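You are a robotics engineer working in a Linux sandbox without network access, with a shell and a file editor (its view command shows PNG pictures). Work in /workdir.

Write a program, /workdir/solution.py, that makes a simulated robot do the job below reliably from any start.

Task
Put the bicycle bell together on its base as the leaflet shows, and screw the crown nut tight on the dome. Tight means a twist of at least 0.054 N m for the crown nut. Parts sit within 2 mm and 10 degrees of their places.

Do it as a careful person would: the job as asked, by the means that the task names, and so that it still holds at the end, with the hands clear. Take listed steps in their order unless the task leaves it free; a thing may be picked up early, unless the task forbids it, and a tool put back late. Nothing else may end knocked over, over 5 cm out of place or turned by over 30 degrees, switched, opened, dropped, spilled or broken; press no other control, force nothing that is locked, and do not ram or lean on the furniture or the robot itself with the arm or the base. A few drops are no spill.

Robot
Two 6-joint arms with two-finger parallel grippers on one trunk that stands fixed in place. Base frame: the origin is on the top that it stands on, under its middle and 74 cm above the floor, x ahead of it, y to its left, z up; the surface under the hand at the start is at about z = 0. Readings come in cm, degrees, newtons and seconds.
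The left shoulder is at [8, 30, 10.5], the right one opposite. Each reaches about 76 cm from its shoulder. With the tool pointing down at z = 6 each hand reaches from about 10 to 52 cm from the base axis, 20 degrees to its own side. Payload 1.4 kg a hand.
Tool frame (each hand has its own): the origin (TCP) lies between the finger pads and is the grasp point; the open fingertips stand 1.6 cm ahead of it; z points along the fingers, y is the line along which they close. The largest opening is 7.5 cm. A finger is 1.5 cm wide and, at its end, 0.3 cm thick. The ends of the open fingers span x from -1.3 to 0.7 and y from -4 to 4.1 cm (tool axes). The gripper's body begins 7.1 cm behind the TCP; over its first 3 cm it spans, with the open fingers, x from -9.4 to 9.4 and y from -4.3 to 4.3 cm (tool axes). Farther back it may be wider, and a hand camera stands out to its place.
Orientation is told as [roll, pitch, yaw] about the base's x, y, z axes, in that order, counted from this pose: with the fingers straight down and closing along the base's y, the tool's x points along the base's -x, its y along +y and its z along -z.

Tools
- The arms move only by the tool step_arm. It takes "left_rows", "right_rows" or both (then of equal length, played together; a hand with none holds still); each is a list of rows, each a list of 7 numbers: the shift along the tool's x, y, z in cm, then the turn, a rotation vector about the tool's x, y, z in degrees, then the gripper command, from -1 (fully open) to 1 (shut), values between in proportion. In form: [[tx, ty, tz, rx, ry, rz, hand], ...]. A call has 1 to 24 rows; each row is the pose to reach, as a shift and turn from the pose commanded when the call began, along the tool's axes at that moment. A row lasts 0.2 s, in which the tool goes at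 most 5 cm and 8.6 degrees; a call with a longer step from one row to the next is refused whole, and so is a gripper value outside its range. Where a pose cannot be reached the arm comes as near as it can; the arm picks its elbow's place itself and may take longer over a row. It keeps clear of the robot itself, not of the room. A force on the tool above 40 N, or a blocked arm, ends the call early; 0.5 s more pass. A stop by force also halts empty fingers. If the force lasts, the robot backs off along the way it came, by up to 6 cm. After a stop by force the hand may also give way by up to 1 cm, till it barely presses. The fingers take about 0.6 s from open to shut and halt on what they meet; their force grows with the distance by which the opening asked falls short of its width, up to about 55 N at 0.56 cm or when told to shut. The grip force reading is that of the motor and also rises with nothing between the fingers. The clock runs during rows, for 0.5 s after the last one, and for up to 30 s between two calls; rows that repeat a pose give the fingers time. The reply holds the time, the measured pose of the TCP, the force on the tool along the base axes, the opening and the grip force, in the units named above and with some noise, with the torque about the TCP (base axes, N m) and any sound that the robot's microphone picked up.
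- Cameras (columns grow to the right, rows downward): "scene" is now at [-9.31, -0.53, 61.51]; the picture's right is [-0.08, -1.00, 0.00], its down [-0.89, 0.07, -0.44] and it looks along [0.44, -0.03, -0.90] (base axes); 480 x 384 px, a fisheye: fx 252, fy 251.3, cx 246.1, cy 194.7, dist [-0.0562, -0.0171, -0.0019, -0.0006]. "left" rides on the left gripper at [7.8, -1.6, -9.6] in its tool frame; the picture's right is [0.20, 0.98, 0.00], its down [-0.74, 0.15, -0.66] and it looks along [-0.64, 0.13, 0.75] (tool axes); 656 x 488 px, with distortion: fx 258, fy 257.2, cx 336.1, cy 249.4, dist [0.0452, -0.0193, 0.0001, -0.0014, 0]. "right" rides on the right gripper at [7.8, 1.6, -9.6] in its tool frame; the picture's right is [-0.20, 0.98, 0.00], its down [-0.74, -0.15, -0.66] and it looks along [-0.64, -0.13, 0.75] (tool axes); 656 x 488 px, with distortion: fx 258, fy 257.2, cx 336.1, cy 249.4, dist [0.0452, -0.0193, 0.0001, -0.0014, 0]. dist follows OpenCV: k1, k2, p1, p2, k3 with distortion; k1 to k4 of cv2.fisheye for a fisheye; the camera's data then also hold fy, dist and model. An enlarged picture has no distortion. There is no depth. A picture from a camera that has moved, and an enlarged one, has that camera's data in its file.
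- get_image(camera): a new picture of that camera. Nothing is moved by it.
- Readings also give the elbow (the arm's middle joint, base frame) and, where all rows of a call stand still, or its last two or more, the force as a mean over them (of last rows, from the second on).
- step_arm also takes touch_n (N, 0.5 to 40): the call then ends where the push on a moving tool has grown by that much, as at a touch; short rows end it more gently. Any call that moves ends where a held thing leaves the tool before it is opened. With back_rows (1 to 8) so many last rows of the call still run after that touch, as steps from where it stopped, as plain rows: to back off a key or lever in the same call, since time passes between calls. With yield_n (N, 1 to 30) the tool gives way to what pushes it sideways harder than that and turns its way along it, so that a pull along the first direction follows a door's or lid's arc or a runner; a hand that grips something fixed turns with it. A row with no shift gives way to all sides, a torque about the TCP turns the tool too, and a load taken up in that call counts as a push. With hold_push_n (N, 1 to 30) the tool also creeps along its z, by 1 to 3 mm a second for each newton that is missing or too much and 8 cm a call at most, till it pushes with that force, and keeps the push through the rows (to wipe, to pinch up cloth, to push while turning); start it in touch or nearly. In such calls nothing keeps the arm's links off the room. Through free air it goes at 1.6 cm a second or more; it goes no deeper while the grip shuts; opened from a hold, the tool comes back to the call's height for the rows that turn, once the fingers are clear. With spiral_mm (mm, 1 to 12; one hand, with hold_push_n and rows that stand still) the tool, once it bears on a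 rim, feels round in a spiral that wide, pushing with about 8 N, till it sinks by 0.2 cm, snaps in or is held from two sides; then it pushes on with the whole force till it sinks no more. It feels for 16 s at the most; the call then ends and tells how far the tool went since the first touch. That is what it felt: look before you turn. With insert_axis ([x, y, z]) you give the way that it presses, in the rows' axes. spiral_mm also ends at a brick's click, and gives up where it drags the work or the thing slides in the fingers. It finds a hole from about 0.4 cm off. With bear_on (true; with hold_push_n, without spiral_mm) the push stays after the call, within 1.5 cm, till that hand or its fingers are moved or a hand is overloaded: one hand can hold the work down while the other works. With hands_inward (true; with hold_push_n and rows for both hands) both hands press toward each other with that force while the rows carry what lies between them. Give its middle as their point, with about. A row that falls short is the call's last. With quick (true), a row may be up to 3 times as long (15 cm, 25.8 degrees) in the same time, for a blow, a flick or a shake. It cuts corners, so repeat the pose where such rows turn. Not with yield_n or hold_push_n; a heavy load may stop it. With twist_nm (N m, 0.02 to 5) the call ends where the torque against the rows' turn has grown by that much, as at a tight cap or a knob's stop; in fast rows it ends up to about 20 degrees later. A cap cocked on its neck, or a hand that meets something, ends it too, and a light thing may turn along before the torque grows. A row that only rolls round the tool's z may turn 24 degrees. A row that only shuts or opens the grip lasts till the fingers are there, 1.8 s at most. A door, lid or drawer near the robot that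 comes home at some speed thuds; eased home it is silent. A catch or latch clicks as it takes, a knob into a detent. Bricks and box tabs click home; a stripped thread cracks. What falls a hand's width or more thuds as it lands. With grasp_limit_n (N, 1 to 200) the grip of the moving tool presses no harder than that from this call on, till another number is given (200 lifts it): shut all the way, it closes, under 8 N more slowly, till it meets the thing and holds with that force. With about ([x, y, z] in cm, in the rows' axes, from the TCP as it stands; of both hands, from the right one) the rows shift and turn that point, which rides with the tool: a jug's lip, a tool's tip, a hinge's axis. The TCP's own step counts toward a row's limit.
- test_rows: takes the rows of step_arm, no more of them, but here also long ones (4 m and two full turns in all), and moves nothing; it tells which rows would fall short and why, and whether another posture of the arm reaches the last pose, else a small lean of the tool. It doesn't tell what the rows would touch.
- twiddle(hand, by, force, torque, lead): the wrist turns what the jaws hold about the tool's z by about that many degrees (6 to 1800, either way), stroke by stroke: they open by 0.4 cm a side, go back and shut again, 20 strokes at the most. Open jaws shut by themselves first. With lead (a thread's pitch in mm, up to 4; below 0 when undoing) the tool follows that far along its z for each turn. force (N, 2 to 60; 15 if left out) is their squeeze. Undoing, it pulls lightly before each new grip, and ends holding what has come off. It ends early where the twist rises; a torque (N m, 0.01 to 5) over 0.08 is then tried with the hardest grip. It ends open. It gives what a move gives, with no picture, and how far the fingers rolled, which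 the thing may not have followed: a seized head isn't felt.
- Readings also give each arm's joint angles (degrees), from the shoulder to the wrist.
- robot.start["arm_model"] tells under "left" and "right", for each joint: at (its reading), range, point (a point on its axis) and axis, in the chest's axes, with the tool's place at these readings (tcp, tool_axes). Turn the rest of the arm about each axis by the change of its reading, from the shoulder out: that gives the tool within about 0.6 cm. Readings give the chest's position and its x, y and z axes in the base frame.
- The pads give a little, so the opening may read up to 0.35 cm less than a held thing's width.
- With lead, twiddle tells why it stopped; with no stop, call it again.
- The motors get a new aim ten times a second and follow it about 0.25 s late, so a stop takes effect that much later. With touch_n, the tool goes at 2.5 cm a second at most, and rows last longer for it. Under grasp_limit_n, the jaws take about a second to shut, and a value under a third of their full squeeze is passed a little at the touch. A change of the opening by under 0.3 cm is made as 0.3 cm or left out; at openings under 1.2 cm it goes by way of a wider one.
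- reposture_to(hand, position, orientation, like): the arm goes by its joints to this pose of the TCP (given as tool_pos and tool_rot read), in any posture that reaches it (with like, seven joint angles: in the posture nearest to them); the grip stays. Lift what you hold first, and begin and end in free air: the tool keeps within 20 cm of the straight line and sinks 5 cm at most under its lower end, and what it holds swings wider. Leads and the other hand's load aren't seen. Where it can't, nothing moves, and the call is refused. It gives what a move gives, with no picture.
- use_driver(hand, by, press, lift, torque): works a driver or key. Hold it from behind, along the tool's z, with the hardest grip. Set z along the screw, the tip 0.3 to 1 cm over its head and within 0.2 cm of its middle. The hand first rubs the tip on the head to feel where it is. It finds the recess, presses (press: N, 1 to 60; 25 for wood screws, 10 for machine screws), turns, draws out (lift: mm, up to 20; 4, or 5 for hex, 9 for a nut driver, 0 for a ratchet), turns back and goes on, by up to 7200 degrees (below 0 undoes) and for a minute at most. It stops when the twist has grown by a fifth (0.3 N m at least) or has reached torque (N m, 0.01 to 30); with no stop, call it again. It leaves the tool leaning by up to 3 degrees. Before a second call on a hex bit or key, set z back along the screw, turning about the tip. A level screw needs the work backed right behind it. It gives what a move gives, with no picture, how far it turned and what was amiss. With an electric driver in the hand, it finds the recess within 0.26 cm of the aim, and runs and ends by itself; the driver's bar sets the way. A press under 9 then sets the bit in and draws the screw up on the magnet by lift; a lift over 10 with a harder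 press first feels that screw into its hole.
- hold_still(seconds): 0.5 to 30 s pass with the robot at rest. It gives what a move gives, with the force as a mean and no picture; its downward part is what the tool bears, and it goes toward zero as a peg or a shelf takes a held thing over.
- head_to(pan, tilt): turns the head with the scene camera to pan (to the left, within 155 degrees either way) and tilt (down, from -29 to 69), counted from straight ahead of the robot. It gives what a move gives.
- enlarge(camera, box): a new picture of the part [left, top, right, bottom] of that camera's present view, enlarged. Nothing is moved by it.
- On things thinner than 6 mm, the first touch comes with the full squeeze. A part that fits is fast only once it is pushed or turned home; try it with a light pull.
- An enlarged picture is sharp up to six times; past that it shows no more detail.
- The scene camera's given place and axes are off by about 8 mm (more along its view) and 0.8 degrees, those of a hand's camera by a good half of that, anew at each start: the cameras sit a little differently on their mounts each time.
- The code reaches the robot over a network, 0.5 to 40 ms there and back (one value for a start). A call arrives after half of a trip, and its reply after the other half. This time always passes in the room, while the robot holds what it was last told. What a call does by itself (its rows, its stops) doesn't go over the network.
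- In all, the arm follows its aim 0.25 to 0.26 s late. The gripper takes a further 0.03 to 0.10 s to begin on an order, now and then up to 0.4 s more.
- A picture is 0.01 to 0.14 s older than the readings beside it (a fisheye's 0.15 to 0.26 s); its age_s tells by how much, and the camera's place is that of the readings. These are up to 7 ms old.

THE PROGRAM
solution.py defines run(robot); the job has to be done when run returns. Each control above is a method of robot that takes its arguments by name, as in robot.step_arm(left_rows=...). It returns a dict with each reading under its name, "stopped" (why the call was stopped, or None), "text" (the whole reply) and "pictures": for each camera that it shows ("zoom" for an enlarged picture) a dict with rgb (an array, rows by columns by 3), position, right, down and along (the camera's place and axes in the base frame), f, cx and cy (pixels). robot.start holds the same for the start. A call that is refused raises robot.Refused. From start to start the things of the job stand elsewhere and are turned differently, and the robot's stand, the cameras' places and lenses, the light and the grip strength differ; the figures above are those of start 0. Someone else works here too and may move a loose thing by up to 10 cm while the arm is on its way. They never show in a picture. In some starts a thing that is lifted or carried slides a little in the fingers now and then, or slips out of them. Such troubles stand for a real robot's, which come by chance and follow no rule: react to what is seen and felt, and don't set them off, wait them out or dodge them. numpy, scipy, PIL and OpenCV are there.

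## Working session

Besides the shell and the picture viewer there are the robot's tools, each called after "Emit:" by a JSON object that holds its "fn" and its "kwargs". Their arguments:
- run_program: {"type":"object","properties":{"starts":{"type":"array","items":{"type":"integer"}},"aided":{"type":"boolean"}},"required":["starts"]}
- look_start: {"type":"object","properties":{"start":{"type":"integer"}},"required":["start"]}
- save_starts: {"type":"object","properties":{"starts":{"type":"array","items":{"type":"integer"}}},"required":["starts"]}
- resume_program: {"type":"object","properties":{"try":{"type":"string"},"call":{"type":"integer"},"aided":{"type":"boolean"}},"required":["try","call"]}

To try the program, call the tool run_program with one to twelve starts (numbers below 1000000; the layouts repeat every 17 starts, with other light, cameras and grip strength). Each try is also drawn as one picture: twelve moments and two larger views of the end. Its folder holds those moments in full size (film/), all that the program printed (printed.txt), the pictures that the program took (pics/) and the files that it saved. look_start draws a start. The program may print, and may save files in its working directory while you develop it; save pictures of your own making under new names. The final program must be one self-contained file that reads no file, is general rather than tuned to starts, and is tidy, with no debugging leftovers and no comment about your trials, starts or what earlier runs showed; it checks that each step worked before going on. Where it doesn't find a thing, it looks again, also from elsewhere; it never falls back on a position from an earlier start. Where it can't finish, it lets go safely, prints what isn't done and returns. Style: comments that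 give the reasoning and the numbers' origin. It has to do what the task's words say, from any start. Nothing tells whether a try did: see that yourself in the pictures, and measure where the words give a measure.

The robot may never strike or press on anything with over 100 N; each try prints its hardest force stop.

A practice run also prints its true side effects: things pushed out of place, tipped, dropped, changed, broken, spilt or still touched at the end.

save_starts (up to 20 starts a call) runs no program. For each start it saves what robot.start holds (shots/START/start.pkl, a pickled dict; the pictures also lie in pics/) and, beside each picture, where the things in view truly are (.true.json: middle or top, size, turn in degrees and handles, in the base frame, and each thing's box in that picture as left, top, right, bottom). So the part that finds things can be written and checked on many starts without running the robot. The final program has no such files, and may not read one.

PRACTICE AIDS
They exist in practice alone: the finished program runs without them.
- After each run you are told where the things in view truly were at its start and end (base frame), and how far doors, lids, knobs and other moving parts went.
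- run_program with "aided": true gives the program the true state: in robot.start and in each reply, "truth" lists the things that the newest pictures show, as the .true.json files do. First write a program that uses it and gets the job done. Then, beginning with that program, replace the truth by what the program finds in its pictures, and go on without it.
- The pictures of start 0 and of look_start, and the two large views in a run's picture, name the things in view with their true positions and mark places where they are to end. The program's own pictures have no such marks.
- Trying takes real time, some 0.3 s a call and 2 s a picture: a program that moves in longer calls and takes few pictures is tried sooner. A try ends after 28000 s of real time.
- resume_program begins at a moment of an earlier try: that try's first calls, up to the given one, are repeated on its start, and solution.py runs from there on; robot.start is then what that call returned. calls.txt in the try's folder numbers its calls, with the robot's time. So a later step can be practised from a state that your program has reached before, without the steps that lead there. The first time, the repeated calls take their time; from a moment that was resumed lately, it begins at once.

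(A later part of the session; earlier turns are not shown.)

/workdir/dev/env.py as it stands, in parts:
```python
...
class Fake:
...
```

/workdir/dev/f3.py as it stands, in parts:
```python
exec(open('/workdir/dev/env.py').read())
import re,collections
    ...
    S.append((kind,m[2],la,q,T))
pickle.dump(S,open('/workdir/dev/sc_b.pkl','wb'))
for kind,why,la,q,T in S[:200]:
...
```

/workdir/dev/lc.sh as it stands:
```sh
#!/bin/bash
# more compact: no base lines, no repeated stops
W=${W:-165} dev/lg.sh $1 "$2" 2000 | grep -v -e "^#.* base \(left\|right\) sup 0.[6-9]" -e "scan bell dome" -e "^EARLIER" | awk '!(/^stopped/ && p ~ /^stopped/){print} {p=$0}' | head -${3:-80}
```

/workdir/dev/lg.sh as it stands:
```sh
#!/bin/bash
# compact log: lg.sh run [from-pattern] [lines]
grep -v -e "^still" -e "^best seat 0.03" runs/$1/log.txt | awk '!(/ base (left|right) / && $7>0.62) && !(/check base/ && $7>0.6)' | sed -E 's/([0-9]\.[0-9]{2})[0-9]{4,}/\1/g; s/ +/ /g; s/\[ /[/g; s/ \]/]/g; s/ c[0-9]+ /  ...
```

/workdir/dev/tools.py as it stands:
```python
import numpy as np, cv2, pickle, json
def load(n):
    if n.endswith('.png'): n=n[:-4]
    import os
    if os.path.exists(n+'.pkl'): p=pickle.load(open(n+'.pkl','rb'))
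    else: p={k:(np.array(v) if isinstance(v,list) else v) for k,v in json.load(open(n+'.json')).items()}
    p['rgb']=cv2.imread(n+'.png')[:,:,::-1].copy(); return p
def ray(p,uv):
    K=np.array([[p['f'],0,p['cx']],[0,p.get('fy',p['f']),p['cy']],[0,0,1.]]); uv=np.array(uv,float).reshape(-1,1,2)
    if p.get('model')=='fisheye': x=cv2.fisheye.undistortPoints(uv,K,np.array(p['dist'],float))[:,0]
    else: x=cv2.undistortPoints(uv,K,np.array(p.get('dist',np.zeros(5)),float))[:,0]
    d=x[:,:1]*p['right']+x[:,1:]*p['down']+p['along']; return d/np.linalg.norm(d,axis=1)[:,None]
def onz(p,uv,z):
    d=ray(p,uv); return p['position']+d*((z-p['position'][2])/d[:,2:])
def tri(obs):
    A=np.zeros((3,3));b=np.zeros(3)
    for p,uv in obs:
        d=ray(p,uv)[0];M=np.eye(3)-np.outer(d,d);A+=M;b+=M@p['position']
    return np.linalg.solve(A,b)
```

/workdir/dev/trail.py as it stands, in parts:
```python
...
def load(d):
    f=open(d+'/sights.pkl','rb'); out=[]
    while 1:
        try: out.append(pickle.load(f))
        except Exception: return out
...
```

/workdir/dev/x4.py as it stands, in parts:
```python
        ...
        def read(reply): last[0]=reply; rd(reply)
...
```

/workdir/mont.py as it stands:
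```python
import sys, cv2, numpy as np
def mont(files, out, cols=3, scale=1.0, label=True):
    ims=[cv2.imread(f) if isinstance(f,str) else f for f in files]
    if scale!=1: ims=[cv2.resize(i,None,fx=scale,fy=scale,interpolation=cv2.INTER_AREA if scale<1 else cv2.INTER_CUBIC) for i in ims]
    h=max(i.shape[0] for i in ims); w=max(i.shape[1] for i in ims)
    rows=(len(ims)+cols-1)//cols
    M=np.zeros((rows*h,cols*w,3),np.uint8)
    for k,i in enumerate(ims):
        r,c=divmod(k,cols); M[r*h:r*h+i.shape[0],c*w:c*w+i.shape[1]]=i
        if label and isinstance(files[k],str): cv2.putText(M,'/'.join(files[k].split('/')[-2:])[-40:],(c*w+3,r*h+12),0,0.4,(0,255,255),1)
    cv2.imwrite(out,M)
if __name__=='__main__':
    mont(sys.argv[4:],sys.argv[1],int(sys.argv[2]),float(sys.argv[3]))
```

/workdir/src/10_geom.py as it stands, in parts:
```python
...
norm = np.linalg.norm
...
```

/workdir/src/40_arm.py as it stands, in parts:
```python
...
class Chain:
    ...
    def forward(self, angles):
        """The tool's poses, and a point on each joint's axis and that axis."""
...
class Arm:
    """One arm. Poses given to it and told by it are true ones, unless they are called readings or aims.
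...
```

```bash
cd /workdir && cat > dev/f4.py <<'E'
exec(open('/workdir/dev/env.py').read())
from scipy.optimize import least_squares
np.set_printoptions(precision=1,suppress=True,linewidth=220)
S=pickle.load(open('/workdir/dev/sc_b.pkl','rb')); F=Fake(133%17); L,R=Arm(F,'left'),Arm(F,'right')
O=[s for s in S if 'other' in s[1]]; B=[s for s in S if 'body' in s[1]]
def balls(T,P,sign,x):
    # x: rf r3 r4 r5 rm rr a rc cx cy cz rg
    pts=[P[:,2]*(1-k)+P[:,3]*k for k in(0,.2,.4,.6,.8)]+[P[:,3],P[:,4],P[:,5]]
    loc=np.array([(0,0,-11),(x[6],0,-8.8),(-x[6],0,-8.8),(x[6]/2,0,-8.8),(-x[6]/2,0,-8.8),(x[8],-sign*x[9],x[10]),(0,3,-1),(0,-3,-1),(-2,3.5,-4),(-2,-3.5,-4)])
    pts=np.concatenate([np.stack(pts,1),loc@T[:,:3,:3].swapaxes(1,2)+T[:,None,:3,3]],1)
    return pts,np.r_[[x[0]]*5,x[1:5],[x[5]]*4,x[7],[x[11]]*2,[x[12]]*2]
TL,PL,_=L.chain.forward(np.array([s[2] for s in O])); TR,PR,_=R.chain.forward(np.array([s[3] for s in O]))
def res(x):
    a,ra=balls(TL,PL,1,x); b,rb=balls(TR,PR,-1,x)
    return (norm(a[:,:,None]-b[:,None],axis=3)-ra[:,None]-rb).min((1,2))
x0=np.array([4,4,4.5,4,4,3.5,6.5,3.5,9,1.6,-12,2,2.5])
for c in ((9,1.6,-12),(11,1.6,-14),(7,1.6,-16)):
    x0[8:11]=c; r=least_squares(lambda x:np.r_[res(x),.1*(x-x0)],x0,loss='soft_l1',f_scale=.4); print(r.x,res(r.x).std(),np.percentile(res(r.x),[0,5,50,95,100]))
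x=r.x
T,P,_=R.chain.forward(np.array([s[3] for s in B])); b,rb=balls(T,P,-1,x)
for k in range(len(B)):
    dm=norm(b[k,:,:2],axis=1)-rb; ds=(norm(b[k,:,:2]-(6,-30),axis=1)-rb)[5:]
    up=np.linspace(P[k,1],P[k,2],10); du=(norm(b[k,5:,None]-up,axis=2).min(1)-rb[5:])
    if k<70: print('mast %.1f z%.0f #%d'%(dm.min(),b[k,dm.argmin(),2],dm.argmin()) if dm.min()<ds.min() else 'shoulder %.1f z%.0f #%d upper %.1f'%(ds.min(),b[k,5+ds.argmin(),2],5+ds.argmin(),du.min()),end=' | ')
E
python3 dev/f4.py
```

```text
[  4.    5.7   5.5   3.6   2.3   2.1   7.9  -1.8   8.9   6.2 -11.6   0.3   3.7] 1.413158206470964 [-4.3 -2.1 -0.1  3.   4.1]
[  4.    5.6   5.5   3.8   2.1   3.1   7.6   0.4   7.5   3.4 -17.6   1.9  -1.5] 1.520411265892485 [-2.8 -1.7 -0.1  3.6  4.7]
[  4.    5.6   5.5   3.8   0.5   2.4   7.4  -0.5  10.7   5.5 -18.9   2.3   3.7] 1.4364786424257567 [-4.4 -2.1  0.   2.9  4.1]
shoulder 7.6 z8 #17 upper 6.0 | shoulder 3.9 z28 #13 upper 4.1 | shoulder 4.7 z14 #16 upper 4.0 | shoulder 8.1 z22 #13 upper 7.0 | mast 3.3 z14 #9 | mast -0.6 z16 #16 | shoulder 6.3 z6 #14 upper 4.7 | mast 3.2 z8 #16 | shoulder 5.8 z13 #17 upper 4.3 | shoulder 7.8 z8 #17 upper 6.2 | shoulder 4.0 z35 #5 upper 4.3 | mast 4.5 z26 #5 | shoulder 7.0 z7 #17 upper 5.7 | mast -1.3 z19 #16 | shoulder 2.5 z14 #9 upper 2.3 | mast 2.2 z12 #14 | shoulder 8.6 z8 #16 upper 7.1 | shoulder 3.7 z19 #9 upper 3.8 | mast 1.5 z13 #9 | mast 1.3 z14 #16 | shoulder 4.5 z12 #16 upper 2.8 | mast 1.0 z13 #14 | shoulder 2.0 z16 #11 upper 2.7 | mast 0.8 z16 #9 | mast 4.0 z8 #16 | shoulder 5.3 z28 #5 upper 5.1 | shoulder 3.2 z15 #9 upper 2.9 | mast -1.8 z29 #6 | shoulder 3.2 z27 #13 upper 5.0 | shoulder 6.2 z6 #15 upper 4.5 | mast -1.3 z17 #16 | shoulder 6.0 z12 #17 upper 4.2 | shoulder 3.9 z33 #13 upper 4.6 | mast 2.0 z25 #6 | shoulder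 2.7 z25 #13 upper 4.8 | shoulder 3.5 z17 #9 upper 4.0 | shoulder 2.5 z13 #9 upper 1.8 | mast -0.0 z34 #5 | shoulder 3.4 z17 #9 upper 4.3 | mast 1.1 z19 #11 | shoulder 5.0 z16 #9 upper 3.6 | mast 3.0 z9 #16 | shoulder 6.8 z9 #16 upper 5.0 | shoulder 6.9 z8 #17 upper 5.3 | shoulder 3.1 z22 #13 upper 3.9 | mast -1.0 z15 #16 | shoulder 4.7 z11 #9 upper 2.9 | mast 4.1 z8 #16 | shoulder 2.5 z16 #9 upper 3.1 | shoulder -0.8 z20 #9 upper 1.5 | shoulder 5.2 z29 #5 upper 5.3 | mast 0.5 z12 #16 | shoulder 4.3 z31 #5 upper 4.8 | mast 2.4 z31 #13 | shoulder 6.1 z12 #15 upper 4.4 | mast 2.6 z32 #5 | shoulder -1.0 z19 #9 upper 2.0 | shoulder 4.2 z9 #9 upper 2.6 | shoulder 6.5 z6 #17 upper 5.5 | mast 2.6 z9 #14 | shoulder 2.1 z28 #13 upper 4.1 | mast -0.8 z19 #9 | shoulder 2.6 z27 #13 upper 4.0 | shoulder 1.3 z18 #9 upper 2.9 | mast 4.9 z5 #14 | shoulder 4.4 z21 #13 upper 5.2 | shoulder 1.7 z18 #9 upper 3.1 | shoulder 5.8 z8 #17 upper 4.2 | mast 5.0 z25 #6 | mast 4.7 z6 #14 | 
```

```bash
cd /workdir && cat dev/g3.py | head -40; cat runs/020_start128/printed.txt | cut -c1-150; dev/lc.sh 020_start128 "FINAL thumb" 40; dev/lc.sh 020_start124 "scan lever" 30
```

```text
__name__='x'; exec(open('/workdir/dev/fake.py').read())
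def setup(st,fitted=0):
    S=Sim(st); J=Job(S); J.set_bell(S.W); J.room.board=S.W; pegs=BOARD.dots(.25); J.room.clouds['pegs']=apply(S.W,pegs[pegs[:,2]>BOARD_TOP+.1]); J.leaflet=S.L; J.room.clouds['leaflet']=apply(S.L,LEAFLET.dots(1.))
    for k,(p,T) in enumerate(zip(J.parts,S.T)):
        J.set_place(p,T if k>=fitted else J.seat_of(p))
        if k<fitted: J.fitted.append(p)
    return S,J
def rpy_of(T): return Rotation.from_matrix(T[:3,:3]@FINGERS_DOWN).as_euler('xyz',degrees=True).round(0)
def why(J,part,T):
    room=J.room
    for arm in J.arms:
        tools=((T@part.spins)[None]@part.grips[:,None]).reshape(-1,4,4); w=np.repeat(part.widths,len(part.spins)); k=np.nonzero(angle_between(tools[:,:3,2],-UP)<43)[0]; n0=len(k)
        k=k[room.headroom(tools[k],w[k]+.7)>.03]; n1=len(k)
        if not n1: print(arm.side,n0,n1); continue
        a=arm.angles_for(tools[k]); l=arm.chain.leeway(a); k,a=k[l>2],a[l>2]; n2=len(k)
        if not n2: print(arm.side,n0,n1,n2); continue
        g=room.gaps(tools[k],w[k],w[k]+.7,part.name); ag=room.arm_gaps(arm,a); print(arm.side,n0,n1,n2,'gap',g.max(),'arm',ag.max(),'both',np.minimum(g,ag).max(),rpy_of(tools[k[np.minimum(g,ag).argmax()]]))
if __name__=='x' and len(sys.argv)>1 and sys.argv[1]=='why':
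  for st,k in((10,1),(11,1),(16,4)):
    S,J=setup(st,k); p=J.parts[k]; T=J.places[p]; print(st,p.name,T[:3,3],tilt_of(T),rotvec(T),offset(S.W,T)[:3],'dome',J.places[J.parts[7]][:3,3]); why(J,p,T)
At the lever spring: the right hand was stopped on its way.
At the lever spring: no hand can take the lever spring as it lies.
At the lever spring: no hand can take the lever spring as it lies.
At the lever spring: no hand can take the lever spring as it lies.
At the lever spring: the right hand was stopped on its way.
At the lever spring: the right hand was stopped on its way.
At the lever spring: the right hand was stopped on its way.
At the lever spring: the right hand was stopped on its way.
At the lever spring: the right hand was stopped on its way.
Not done, as the lever spring can't be put in. Not in place: lever spring, double gear, keeper link, rotor arm, first striker ring, second striker rin
FINAL thumb lever [0.03 -0. -0. -0.01 0.03 -0.41] 0.81
#55 t137 inspect lever spring 0.30 t101 sup 0.56 n 333 [-0.01 -0.47 2.45 73.91 -79.21 -61.92]
#57 t156 inspect lever spring 0.03 t0 sup 0.52 n 244 [-2.33 0.43 -0.06 0. 0.02 -2.]
#59 t169 inspect lever spring -0.21 t104 sup 0.26 n 173 [0.25 -0.73 -0.24 41.75 118.93 92.76]
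#61 t173 inspect lever spring 0.21 t8 sup 0.45 n 272 [3.02 0.99 -2.3 -2.47 -8.83 89.23]
#63 t176 inspect lever spring 0.04 t104 sup 0.48 n 107 [-3.97 -1.19 0.41 74.55 86.54 67.48]
#65 t189 inspect lever spring 0.22 t151 sup 0.54 n 172 [0.91 -1.29 1.45 124.14 -96.88 -30.35]
#67 t195 inspect lever spring 0.04 t104 sup 1.00 n 35 [-2.51 0.96 0.32 79.63 79.39 61.91]
#70 t208 inspect lever spring 0.42 t104 sup 0.62 n 342 [-0.95 -0.2 0.21 79.61 79.37 61.93]
#71 t219 inspect lever spring 0.07 t83 sup 0.71 n 338 [0.71 2.06 -3.91 69.64 61.02 82.2]
#74 t230 inspect lever spring 0.09 t129 sup 0.56 n 339 [0.05 1.17 -0.06 128.53 1.03 -0.97]
#76 t233 inspect lever spring 0.30 t118 sup 0.60 n 341 [-0.87 1.84 -2.02 117.84 -5.3 2.45]
#78 t249 inspect lever spring 0.24 t21 sup 0.46 n 372 [0.19 0.03 -0.2 -17.36 -14.11 76.77]
#79 t258 inspect lever spring 0.26 t108 sup 0.60 n 331 [0.43 -0.1 0.31 80.97 -82.25 -56.22]
#81 t273 inspect lever spring 0.29 t120 sup 0.59 n 340 [-0.7 1.63 -1.45 119.39 6.48 -4.26]
#82 t282 inspect lever spring 0.07 t75 sup 0.69 n 341 [1.1 -1.89 -2.3 50.18 62.92 69.25]
#84 t300 inspect lever spring 0.01 t17 sup 0.35 n 347 [-0.52 1.35 -1.79 16.58 5.16 31.58]
#86 t304 inspect lever spring 0.00 t0 sup 0.00 n 0 [10.39 -9.7 7.19 0. 0. -0.2]
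#89 t328 inspect lever spring -0.00 t0 sup 0.35 n 329 [0.98 -0.65 -0.99 -0. 0. 116.8]
#90 t332 inspect lever spring 0.44 t96 sup 0.65 n 322 [-0.02 -0.2 0.56 83.53 -66.29 -76.]
#91 t352 inspect lever spring 0.29 t76 sup 0.56 n 324 [-0.34 -0.08 0.43 -14.58 102.65 130.99]
#92 t356 inspect lever spring 0.05 t119 sup 0.52 n 341 [-1.2 0.11 0.01 119.08 -1.56 0.78]
#93 t364 base right sup 0.28 n 29 [-1.28 -1.35 0.24 0.03 2.41 -3.54]
stopped ['time_s: 370.5', "right hand out of reach, approached as far as the arm can: row 10 (row 10: the arm would meet the robot's body; short by 0.3 cm and 2.0 de
TROUBLE lever spring the right hand was stopped on its way
#95 t375 scan rotor arm 1.07 sup 0.83 n 206 [-6.21 2.71 -6.27 0.33 0.53 115.18]
#97 t375 scan lever spring 0.56 sup 0.70 n 90 [-10.1 -12.13 -5.95 87.79 -87.47 -55.27]
#98 t394 inspect lever spring 0.05 t117 sup 0.46 n 336 [0.17 1.45 0.17 89.34 87.8 54.67]
#100 t417 inspect lever spring 0.03 t0 sup 0.51 n 301 [-2.33 0.54 0.08 0. 0. -0.83]
#102 t427 inspect lever spring -0.01 t0 sup 0.33 n 288 [-0.22 0.49 0.3 -0. -0.01 32.84]
#104 t433 inspect lever spring 0.43 t104 sup 0.63 n 234 [2.68 1.32 -1.72 79.64 79.31 61.89]
#106 t438 inspect lever spring 0.24 t109 sup 0.57 n 217 [2.91 1.26 0.9 83.86 -82.43 -60.35]
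#108 t448 inspect lever spring 0.14 t11 sup 0.45 n 329 [-2.32 0.28 -0.23 9.64 8.09 90.42]
#110 t454 inspect lever spring 0.04 t104 sup 1.00 n 35 [-2.54 0.94 0.25 79.67 79.33 61.87]
#113 t466 inspect lever spring 0.58 t0 sup 0.62 n 348 [-0.14 -0.19 -0.42 -0. -0.01 74.87]
TROUBLE lever spring no hand can take the lever spring as it lies
#116 t475 scan lever spring 0.56 sup 0.70 n 93 [-10.09 -10.51 -6. 85.3 -88.7 -53.74]
#118 t486 inspect lever spring 0.13 t104 sup 0.47 n 327 [0.18 -0.41 1. 79.35 -79.76 -62.23]
#120 t507 inspect lever spring 0.01 t146 sup 0.41 n 231 [-0.2 -0.12 0.04 133.15 -65.76 -19.95]
#122 t511 inspect lever spring 0.03 t26 sup 0.49 n 326 [-1.44 -1.81 2.85 -19.52 -17.98 -14.47]
#13 t7 scan lever spring 0.81 sup 0.74 n 125 [-0.4 17.11 -6.64 -10.72 16.3 125.15]
#14 t36 fingers left sup 0.86 n 288 [0.4 -0.05 -0.79 0.12 0.04 -0.06]
#19 t57 fingers right sup 0.81 n 290 [0.48 0.46 -0.75 -0.43 -0.09 -0.02]
#26 t80 inspect thumb lever 1.20 t0 sup 0.81 n 265 [0.57 0.16 0.12 0.13 0.06 0.29]
PLAN thumb lever right 3.02 [38.72 1.77 1.71] t0 [0. -0. 90.] [0. 0. 90.] [-2.65 0. 0.32]
#27 t84 part thumb lever sup 0.79 n 262 [-0.08 -0.02 0.16 -0.01 -0.01 0.15]
#28 t86 part thumb lever sup 0.78 n 254 [-0.02 -0.1 0.09 -0. -0.01 -0.]
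#29 t87 part thumb lever sup 0.75 n 250 [0.02 -0.04 0.01 -0. -0.04 0.]
grasped 0.81 0.91 [-0.02 -0.01 -0.05 -0.02 -0.03 0.2]
#32 t97 watch thumb lever sup 0.75 n 463 [0.12 0. 0. -0.11 -0.81 0.05]
 at [-0.1 0.04 -3.72] 0.68 in hand [0.01 -0.05 0.01 -0.3 -0.71 -0.23] lag [-0.01 -0.04 -0.08] [0. -0.5 -0.3] 0.81
#35 t101 watch thumb lever sup 0.77 n 436 [0.07 0. -0.04 0.06 0.13 0.07]
 at [-0.09 -0.02 -1.86] 0.45 in hand [0. 0. -0.01 -0.06 0.11 -0.07] lag [-0.07 -0.06 -0.05] [-0.3 0.3 -0.6] 0.81
#38 t108 watch thumb lever sup 0.77 n 431 [0.09 -0.11 0.02 0.08 -0.01 -0.2]
 at [-0.13 0.04 -1.03] 0.16 in hand [-0. 0. -0. 0.06 0.08 -0.11] lag [-0.09 0.02 0.] [-0.7 -0.8 -0.5] 0.81
#41 t113 watch thumb lever sup 0.77 n 441 [-0.02 -0. -0.02 0.13 0.08 0.02]
 at [0.04 0.05 -1.03] 0.16 in hand [-0. 0. -0.01 0.1 0.06 0.05] lag [-0. -0.04 -0.04] [-0.8 -0.9 -0.8] 0.8
#44 t119 watch thumb lever sup 0.78 n 438 [0. 0.03 -0.02 -0.09 0.07 0.02]
 at [-0. -0. -1.06] 0.18 in hand [0. -0. -0. -0.09 0.08 0.01] lag [-0.04 -0.05 -0.01] [-0.7 -1.3 -0.3] 0.8
#47 t121 watch thumb lever sup 0.79 n 442 [0.01 -0.04 0.02 0.03 0.07 0.04]
 at [0.02 0.02 -0.67] 0.19 in hand [-0. -0. 0. 0. 0.03 0.04] lag [-0.08 -0.04 -0.] [0. -0.2 1.4] 0.8
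#50 t122 watch thumb lever sup 0.77 n 420 [-0. 0.04 -0.02 0.03 0.07 0.01]
 at [-0.02 -0.03 -0.09] 0.36 in hand [0.01 0.02 -0.03 0.01 0.05 0.01] lag [-0.06 -0.06 0.02] [-1.4 -0.2 0.3] 0.8
#53 t126 watch thumb lever sup 0.81 n 467 [0.02 -0. -0. -0.05 -0.05 -0.08]
FINAL thumb lever [0.02 -0. -0. -0.05 -0.05 -0.08] 0.81
#56 t140 inspect lever spring 0.39 t30 sup 0.53 n 372 [0.09 -0.32 -0.21 -36.83 -1.51 123.78]
#57 t160 inspect lever spring 0.48 t24 sup 0.61 n 316 [-0.24 0.18 0.07 -15.15 25.39 122.91]
PLAN lever spring right 1.9 [31.7 5.46 0.48] t24 [1. 1. 123.] [-11. -20. 10.] [0.06 -0.03 0.13]
#58 t165 part lever spring sup 0.69 n 310 [0.03 0.09 0.08 0.04 -1.1 -4.25]
#59 t166 part lever spring sup 0.62 n 300 [0.17 -0.04 -0.01 -1.12 -0.45 1.17]
```

```bash
cd /workdir && cat runs/020_start124/printed.txt | cut -c1-150; dev/lc.sh 020_start124 "PLAN lever spring" 40 | grep -v "^ at"; python3 - <<'E'
import json,glob
for st in range(17):
    TR={}
    for c in('scene','left','right'):
        for x in json.load(open(f'/workdir/shots/{st}/pics/000_{c}.true.json'))['things']: TR.setdefault(x['name'],x)
    b=TR['bell base']['centre']
    print(st,b[:2],*[(n.split()[-1],[round(TR[n]['centre'][0]-b[0],1),round(TR[n]['centre'][1]-b[1],1),TR[n]['centre'][2]],TR[n]['yaw']) if n in TR else (n,None) for n in('lever spring','rotor arm','bell dome','crown nut')])
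E
```

```text
At the lever spring: the fingers don't get around the lever spring.
At the lever spring: the right hand was stopped on its way.
At the lever spring: no hand can take the lever spring as it lies.
At the lever spring: no hand can take the lever spring as it lies.
At the lever spring: the lever spring isn't where it was seen.
At the lever spring: the lever spring isn't where it was seen.
At the lever spring: the lever spring isn't where it was seen.
At the lever spring: the lever spring isn't where it was seen.
At the lever spring: the lever spring isn't where it was seen.
Not done, as the lever spring can't be put in. Not in place: lever spring, double gear, keeper link, rotor arm, first striker ring, second striker rin
PLAN lever spring right 1.9 [31.7 5.46 0.48] t24 [1. 1. 123.] [-11. -20. 10.] [0.06 -0.03 0.13]
#58 t165 part lever spring sup 0.69 n 310 [0.03 0.09 0.08 0.04 -1.1 -4.25]
#59 t166 part lever spring sup 0.62 n 300 [0.17 -0.04 -0.01 -1.12 -0.45 1.17]
#60 t172 part lever spring sup 0.56 n 285 [-0.32 -0.06 0.04 1.1 2.32 -1.47]
#61 t179 part lever spring sup 0.58 n 287 [-0.59 0.11 0.3 0.85 2.53 -1.49]
#62 t186 part lever spring sup 0.61 n 298 [0.09 -0.09 -0.15 -1.56 -0.3 0.46]
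#63 t193 part lever spring sup 0.59 n 296 [0.05 -0.03 0.01 -0.68 -0.29 0.78]
#64 t200 part lever spring sup 0.56 n 295 [0.05 0.01 0.02 -0.34 0.77 0.83]
#65 t206 part lever spring sup 0.52 n 294 [0.15 -0.07 -0.08 -2.71 -0.95 0.08]
#66 t213 part lever spring sup 0.55 n 295 [0.31 -0.12 -0.08 0.28 -0.37 0.05]
#67 t219 part lever spring sup 0.54 n 297 [0.24 -0.06 -0.07 -0.27 -1.25 2.2]
TROUBLE lever spring the fingers don't get around the lever spring
TROUBLE lever spring the right hand was stopped on its way
#69 t237 inspect lever spring 0.33 t0 sup 0.51 n 342 [0.46 0.03 -0.08 -0. 0. 140.62]
#70 t259 inspect lever spring 0.00 t0 sup 0.00 n 0 [16.41 66.27 7.19 0. 0. 0.34]
#72 t268 inspect lever spring 0.00 t0 sup 0.00 n 0 [0. 0. -0.5 0. 0. 0.34]
#74 t271 inspect lever spring 0.03 t0 sup 0.49 n 330 [-2.29 -0.64 0.18 0. 0.01 0.32]
#76 t282 inspect lever spring 0.42 t19 sup 1.00 n 28 [-3.3 -1.62 0.29 14.89 14.95 89.4]
#78 t294 inspect lever spring 0.61 t96 sup 0.73 n 269 [3.09 -0.92 1.04 87.89 63.72 79.3]
#80 t298 inspect lever spring 0.55 t94 sup 0.69 n 343 [-0.42 1.02 -1.72 83.97 64.16 78.35]
TROUBLE lever spring no hand can take the lever spring as it lies
#82 t305 scan lever spring 0.76 sup 0.72 n 118 [-0.41 17.68 -7.16 -1.33 -2.37 147.73]
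#84 t318 inspect lever spring 0.72 t24 sup 0.68 n 374 [-0.77 -0.4 -0. 7.01 28.95 125.93]
TROUBLE lever spring no hand can take the lever spring as it lies
#86 t329 scan lever spring 0.73 sup 0.70 n 118 [-0.41 17.67 -7.17 -1.16 -0.81 147.14]
#87 t341 inspect lever spring 0.38 t87 sup 0.60 n 333 [1.47 -0.96 -0.83 -9.95 118.56 125.7]
#88 t361 inspect lever spring 0.08 t131 sup 0.51 n 341 [1.14 0.04 0.74 -2.71 163.9 74.25]
#90 t370 inspect lever spring 0.00 t0 sup 0.00 n 0 [0. 0. -0.5 0. 0. 0.34]
#92 t374 inspect lever spring 0.04 t0 sup 0.40 n 295 [-0.1 -1.3 1.71 -0. 0. 98.4]
#94 t378 inspect lever spring 0.19 t5 sup 0.44 n 318 [3.05 0.56 -1.49 -4.77 -3.77 90.63]
#96 t382 inspect lever spring 0.27 t20 sup 0.77 n 29 [-3.66 -0.12 0.12 20.47 -8.79 83.49]
#98 t394 inspect lever spring 0.15 t123 sup 0.62 n 117 [1.41 0.01 1.26 98.43 -90.24 -56.66]
#100 t406 inspect lever spring 0.02 t103 sup 0.51 n 302 [1.67 -4.22 2.08 90.11 71.09 74.18]
#103 t429 inspect lever spring 0.81 t21 sup 0.72 n 374 [0.36 -0.06 -1.72 5.98 26.05 127.68]
PLAN lever spring right 1.33 [31.24 5.46 0.1] t21 [10. -5. 127.] [-11. -10. 10.] [0.32 -0.02 0.18]
#104 t444 part lever spring sup 0.43 n 325 [0.62 -0.06 -0.03 -0.91 0.85 4.83]
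TROUBLE lever spring the lever spring isn't where it was seen
#106 t459 inspect lever spring 0.36 t104 sup 0.58 n 366 [0.36 0.41 0.16 36.2 122.89 95.84]
#108 t479 inspect lever spring 0.45 t0 sup 0.57 n 322 [-0.44 -0.4 -0.07 0. 0.01 128.46]
PLAN lever spring right 1.81 [31.5 5.33 -0.05] t0 [0. 5. 128.] [-0. 5. 10.] [0.59 0. 0.18]
0 [33.0, -2.0] ('lever spring', None) ('arm', [-10.9, 0.6, 1.0], -146.0) ('dome', [1.1, -18.1, 1.7], -92.0) ('nut', [9.3, -3.4, 1.4], 138.0)
1 [28.0, -7.0] ('spring', [7.7, -5.1, 1.2], 63.0) ('arm', [-13.9, 0.9, 1.0], 70.0) ('dome', [5.1, -17.3, 1.8], -106.0) ('crown nut', None)
2 [33.0, -7.0] ('spring', [9.2, 21.9, 0.3], 38.0) ('arm', [-12.5, -4.0, 1.0], -133.0) ('dome', [3.4, -11.5, 2.0], -56.0) ('nut', [-0.9, -19.5, 0.5], -144.0)
3 [28.0, -2.0] ('lever spring', None) ('arm', [-12.4, -0.8, 1.0], 74.0) ('dome', [0.8, -20.9, 1.1], -7.0) ('nut', [7.3, 21.1, 0.5], -52.0)
4 [33.0, -2.0] ('spring', [8.7, 19.0, 0.3], -139.0) ('arm', [-15.4, -1.7, 1.0], 156.0) ('dome', [8.3, 1.6, 2.0], 96.0) ('nut', [7.9, -12.5, 1.4], 45.0)
5 [33.0, -12.0] ('lever spring', None) ('arm', [-11.0, 4.9, 1.0], -135.0) ('dome', [-2.0, -19.9, 1.1], 55.0) ('nut', [3.1, 20.6, 0.5], -165.0)
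6 [33.0, -12.0] ('spring', [7.6, 0.3, 1.2], -45.0) ('arm', [-9.6, 10.3, 1.9], 142.0) ('dome', [8.6, -23.0, 1.1], -8.0) ('nut', [-1.7, -22.3, 0.5], 170.0)
7 [33.0, 8.0] ('spring', [2.2, 22.9, 0.3], 67.0) ('arm', [-14.9, 8.3, 1.0], -119.0) ('dome', [1.0, -18.2, 1.7], -136.0) ('nut', [7.5, 4.0, 1.4], 30.0)
8 [23.0, -12.0] ('lever spring', None) ('arm', [-6.6, -0.9, 1.9], -117.0) ('dome', [0.8, -18.5, 1.6], 77.0) ('crown nut', None)
9 [28.0, -7.0] ('spring', [10.8, 14.7, 0.3], 74.0) ('arm', [-7.3, -3.2, 1.9], -64.0) ('dome', [1.2, -10.8, 2.0], 12.0) ('nut', [8.3, -22.8, 0.5], -20.0)
10 [28.0, -7.0] ('spring', [10.8, -10.6, 0.9], 148.0) ('arm', [-13.4, 11.5, 1.0], 157.0) ('dome', [3.8, -22.8, 1.1], -12.0) ('crown nut', None)
11 [33.0, 3.0] ('spring', [3.8, -17.9, 0.8], 104.0) ('arm', [-13.8, 2.6, 1.0], -121.0) ('dome', [5.5, -11.5, 2.0], -90.0) ('nut', [-0.8, 21.9, 0.5], 154.0)
12 [33.0, -2.0] ('spring', [8.8, -11.4, 1.2], -153.0) ('arm', [-8.0, 5.6, 1.9], -158.0) ('dome', [-1.4, -21.5, 1.1], 118.0) ('nut', [9.9, -6.2, 1.4], -7.0)
13 [33.0, -2.0] ('spring', [-1.2, 19.2, 0.3], 1.0) ('arm', [-12.8, 0.3, 1.0], 3.0) ('dome', [-0.1, -11.0, 2.0], 65.0) ('nut', [11.0, 10.2, 0.7], 91.0)
14 [33.0, 8.0] ('spring', [4.0, -18.4, 0.3], 68.0) ('arm', [-14.1, -4.8, 1.0], 62.0) ('dome', [8.5, 0.6, 2.0], -95.0) ('crown nut', None)
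15 [33.0, 8.0] ('spring', [5.1, 21.7, 0.3], 142.0) ('arm', [-13.4, 11.8, 1.0], 62.0) ('dome', [5.1, -21.5, 1.1], 87.0) ('crown nut', None)
16 [23.0, 3.0] ('lever spring', None) ('arm', [-16.2, -7.6, 1.0], -90.0) ('dome', [5.0, -23.0, 1.1], -133.0) ('nut', [9.0, -11.6, 1.4], -66.0)
```

```bash
cd /workdir && python3 -c "
from mont import mont
d='runs/020_start124/'; e='runs/020_start128/'
mont([d+'n056_0.jpg',d+'n057_0.jpg',d+'n059_0.jpg',e+'n113_0.jpg'],'pics/m.png',2)"
```

```text
(no output)
```

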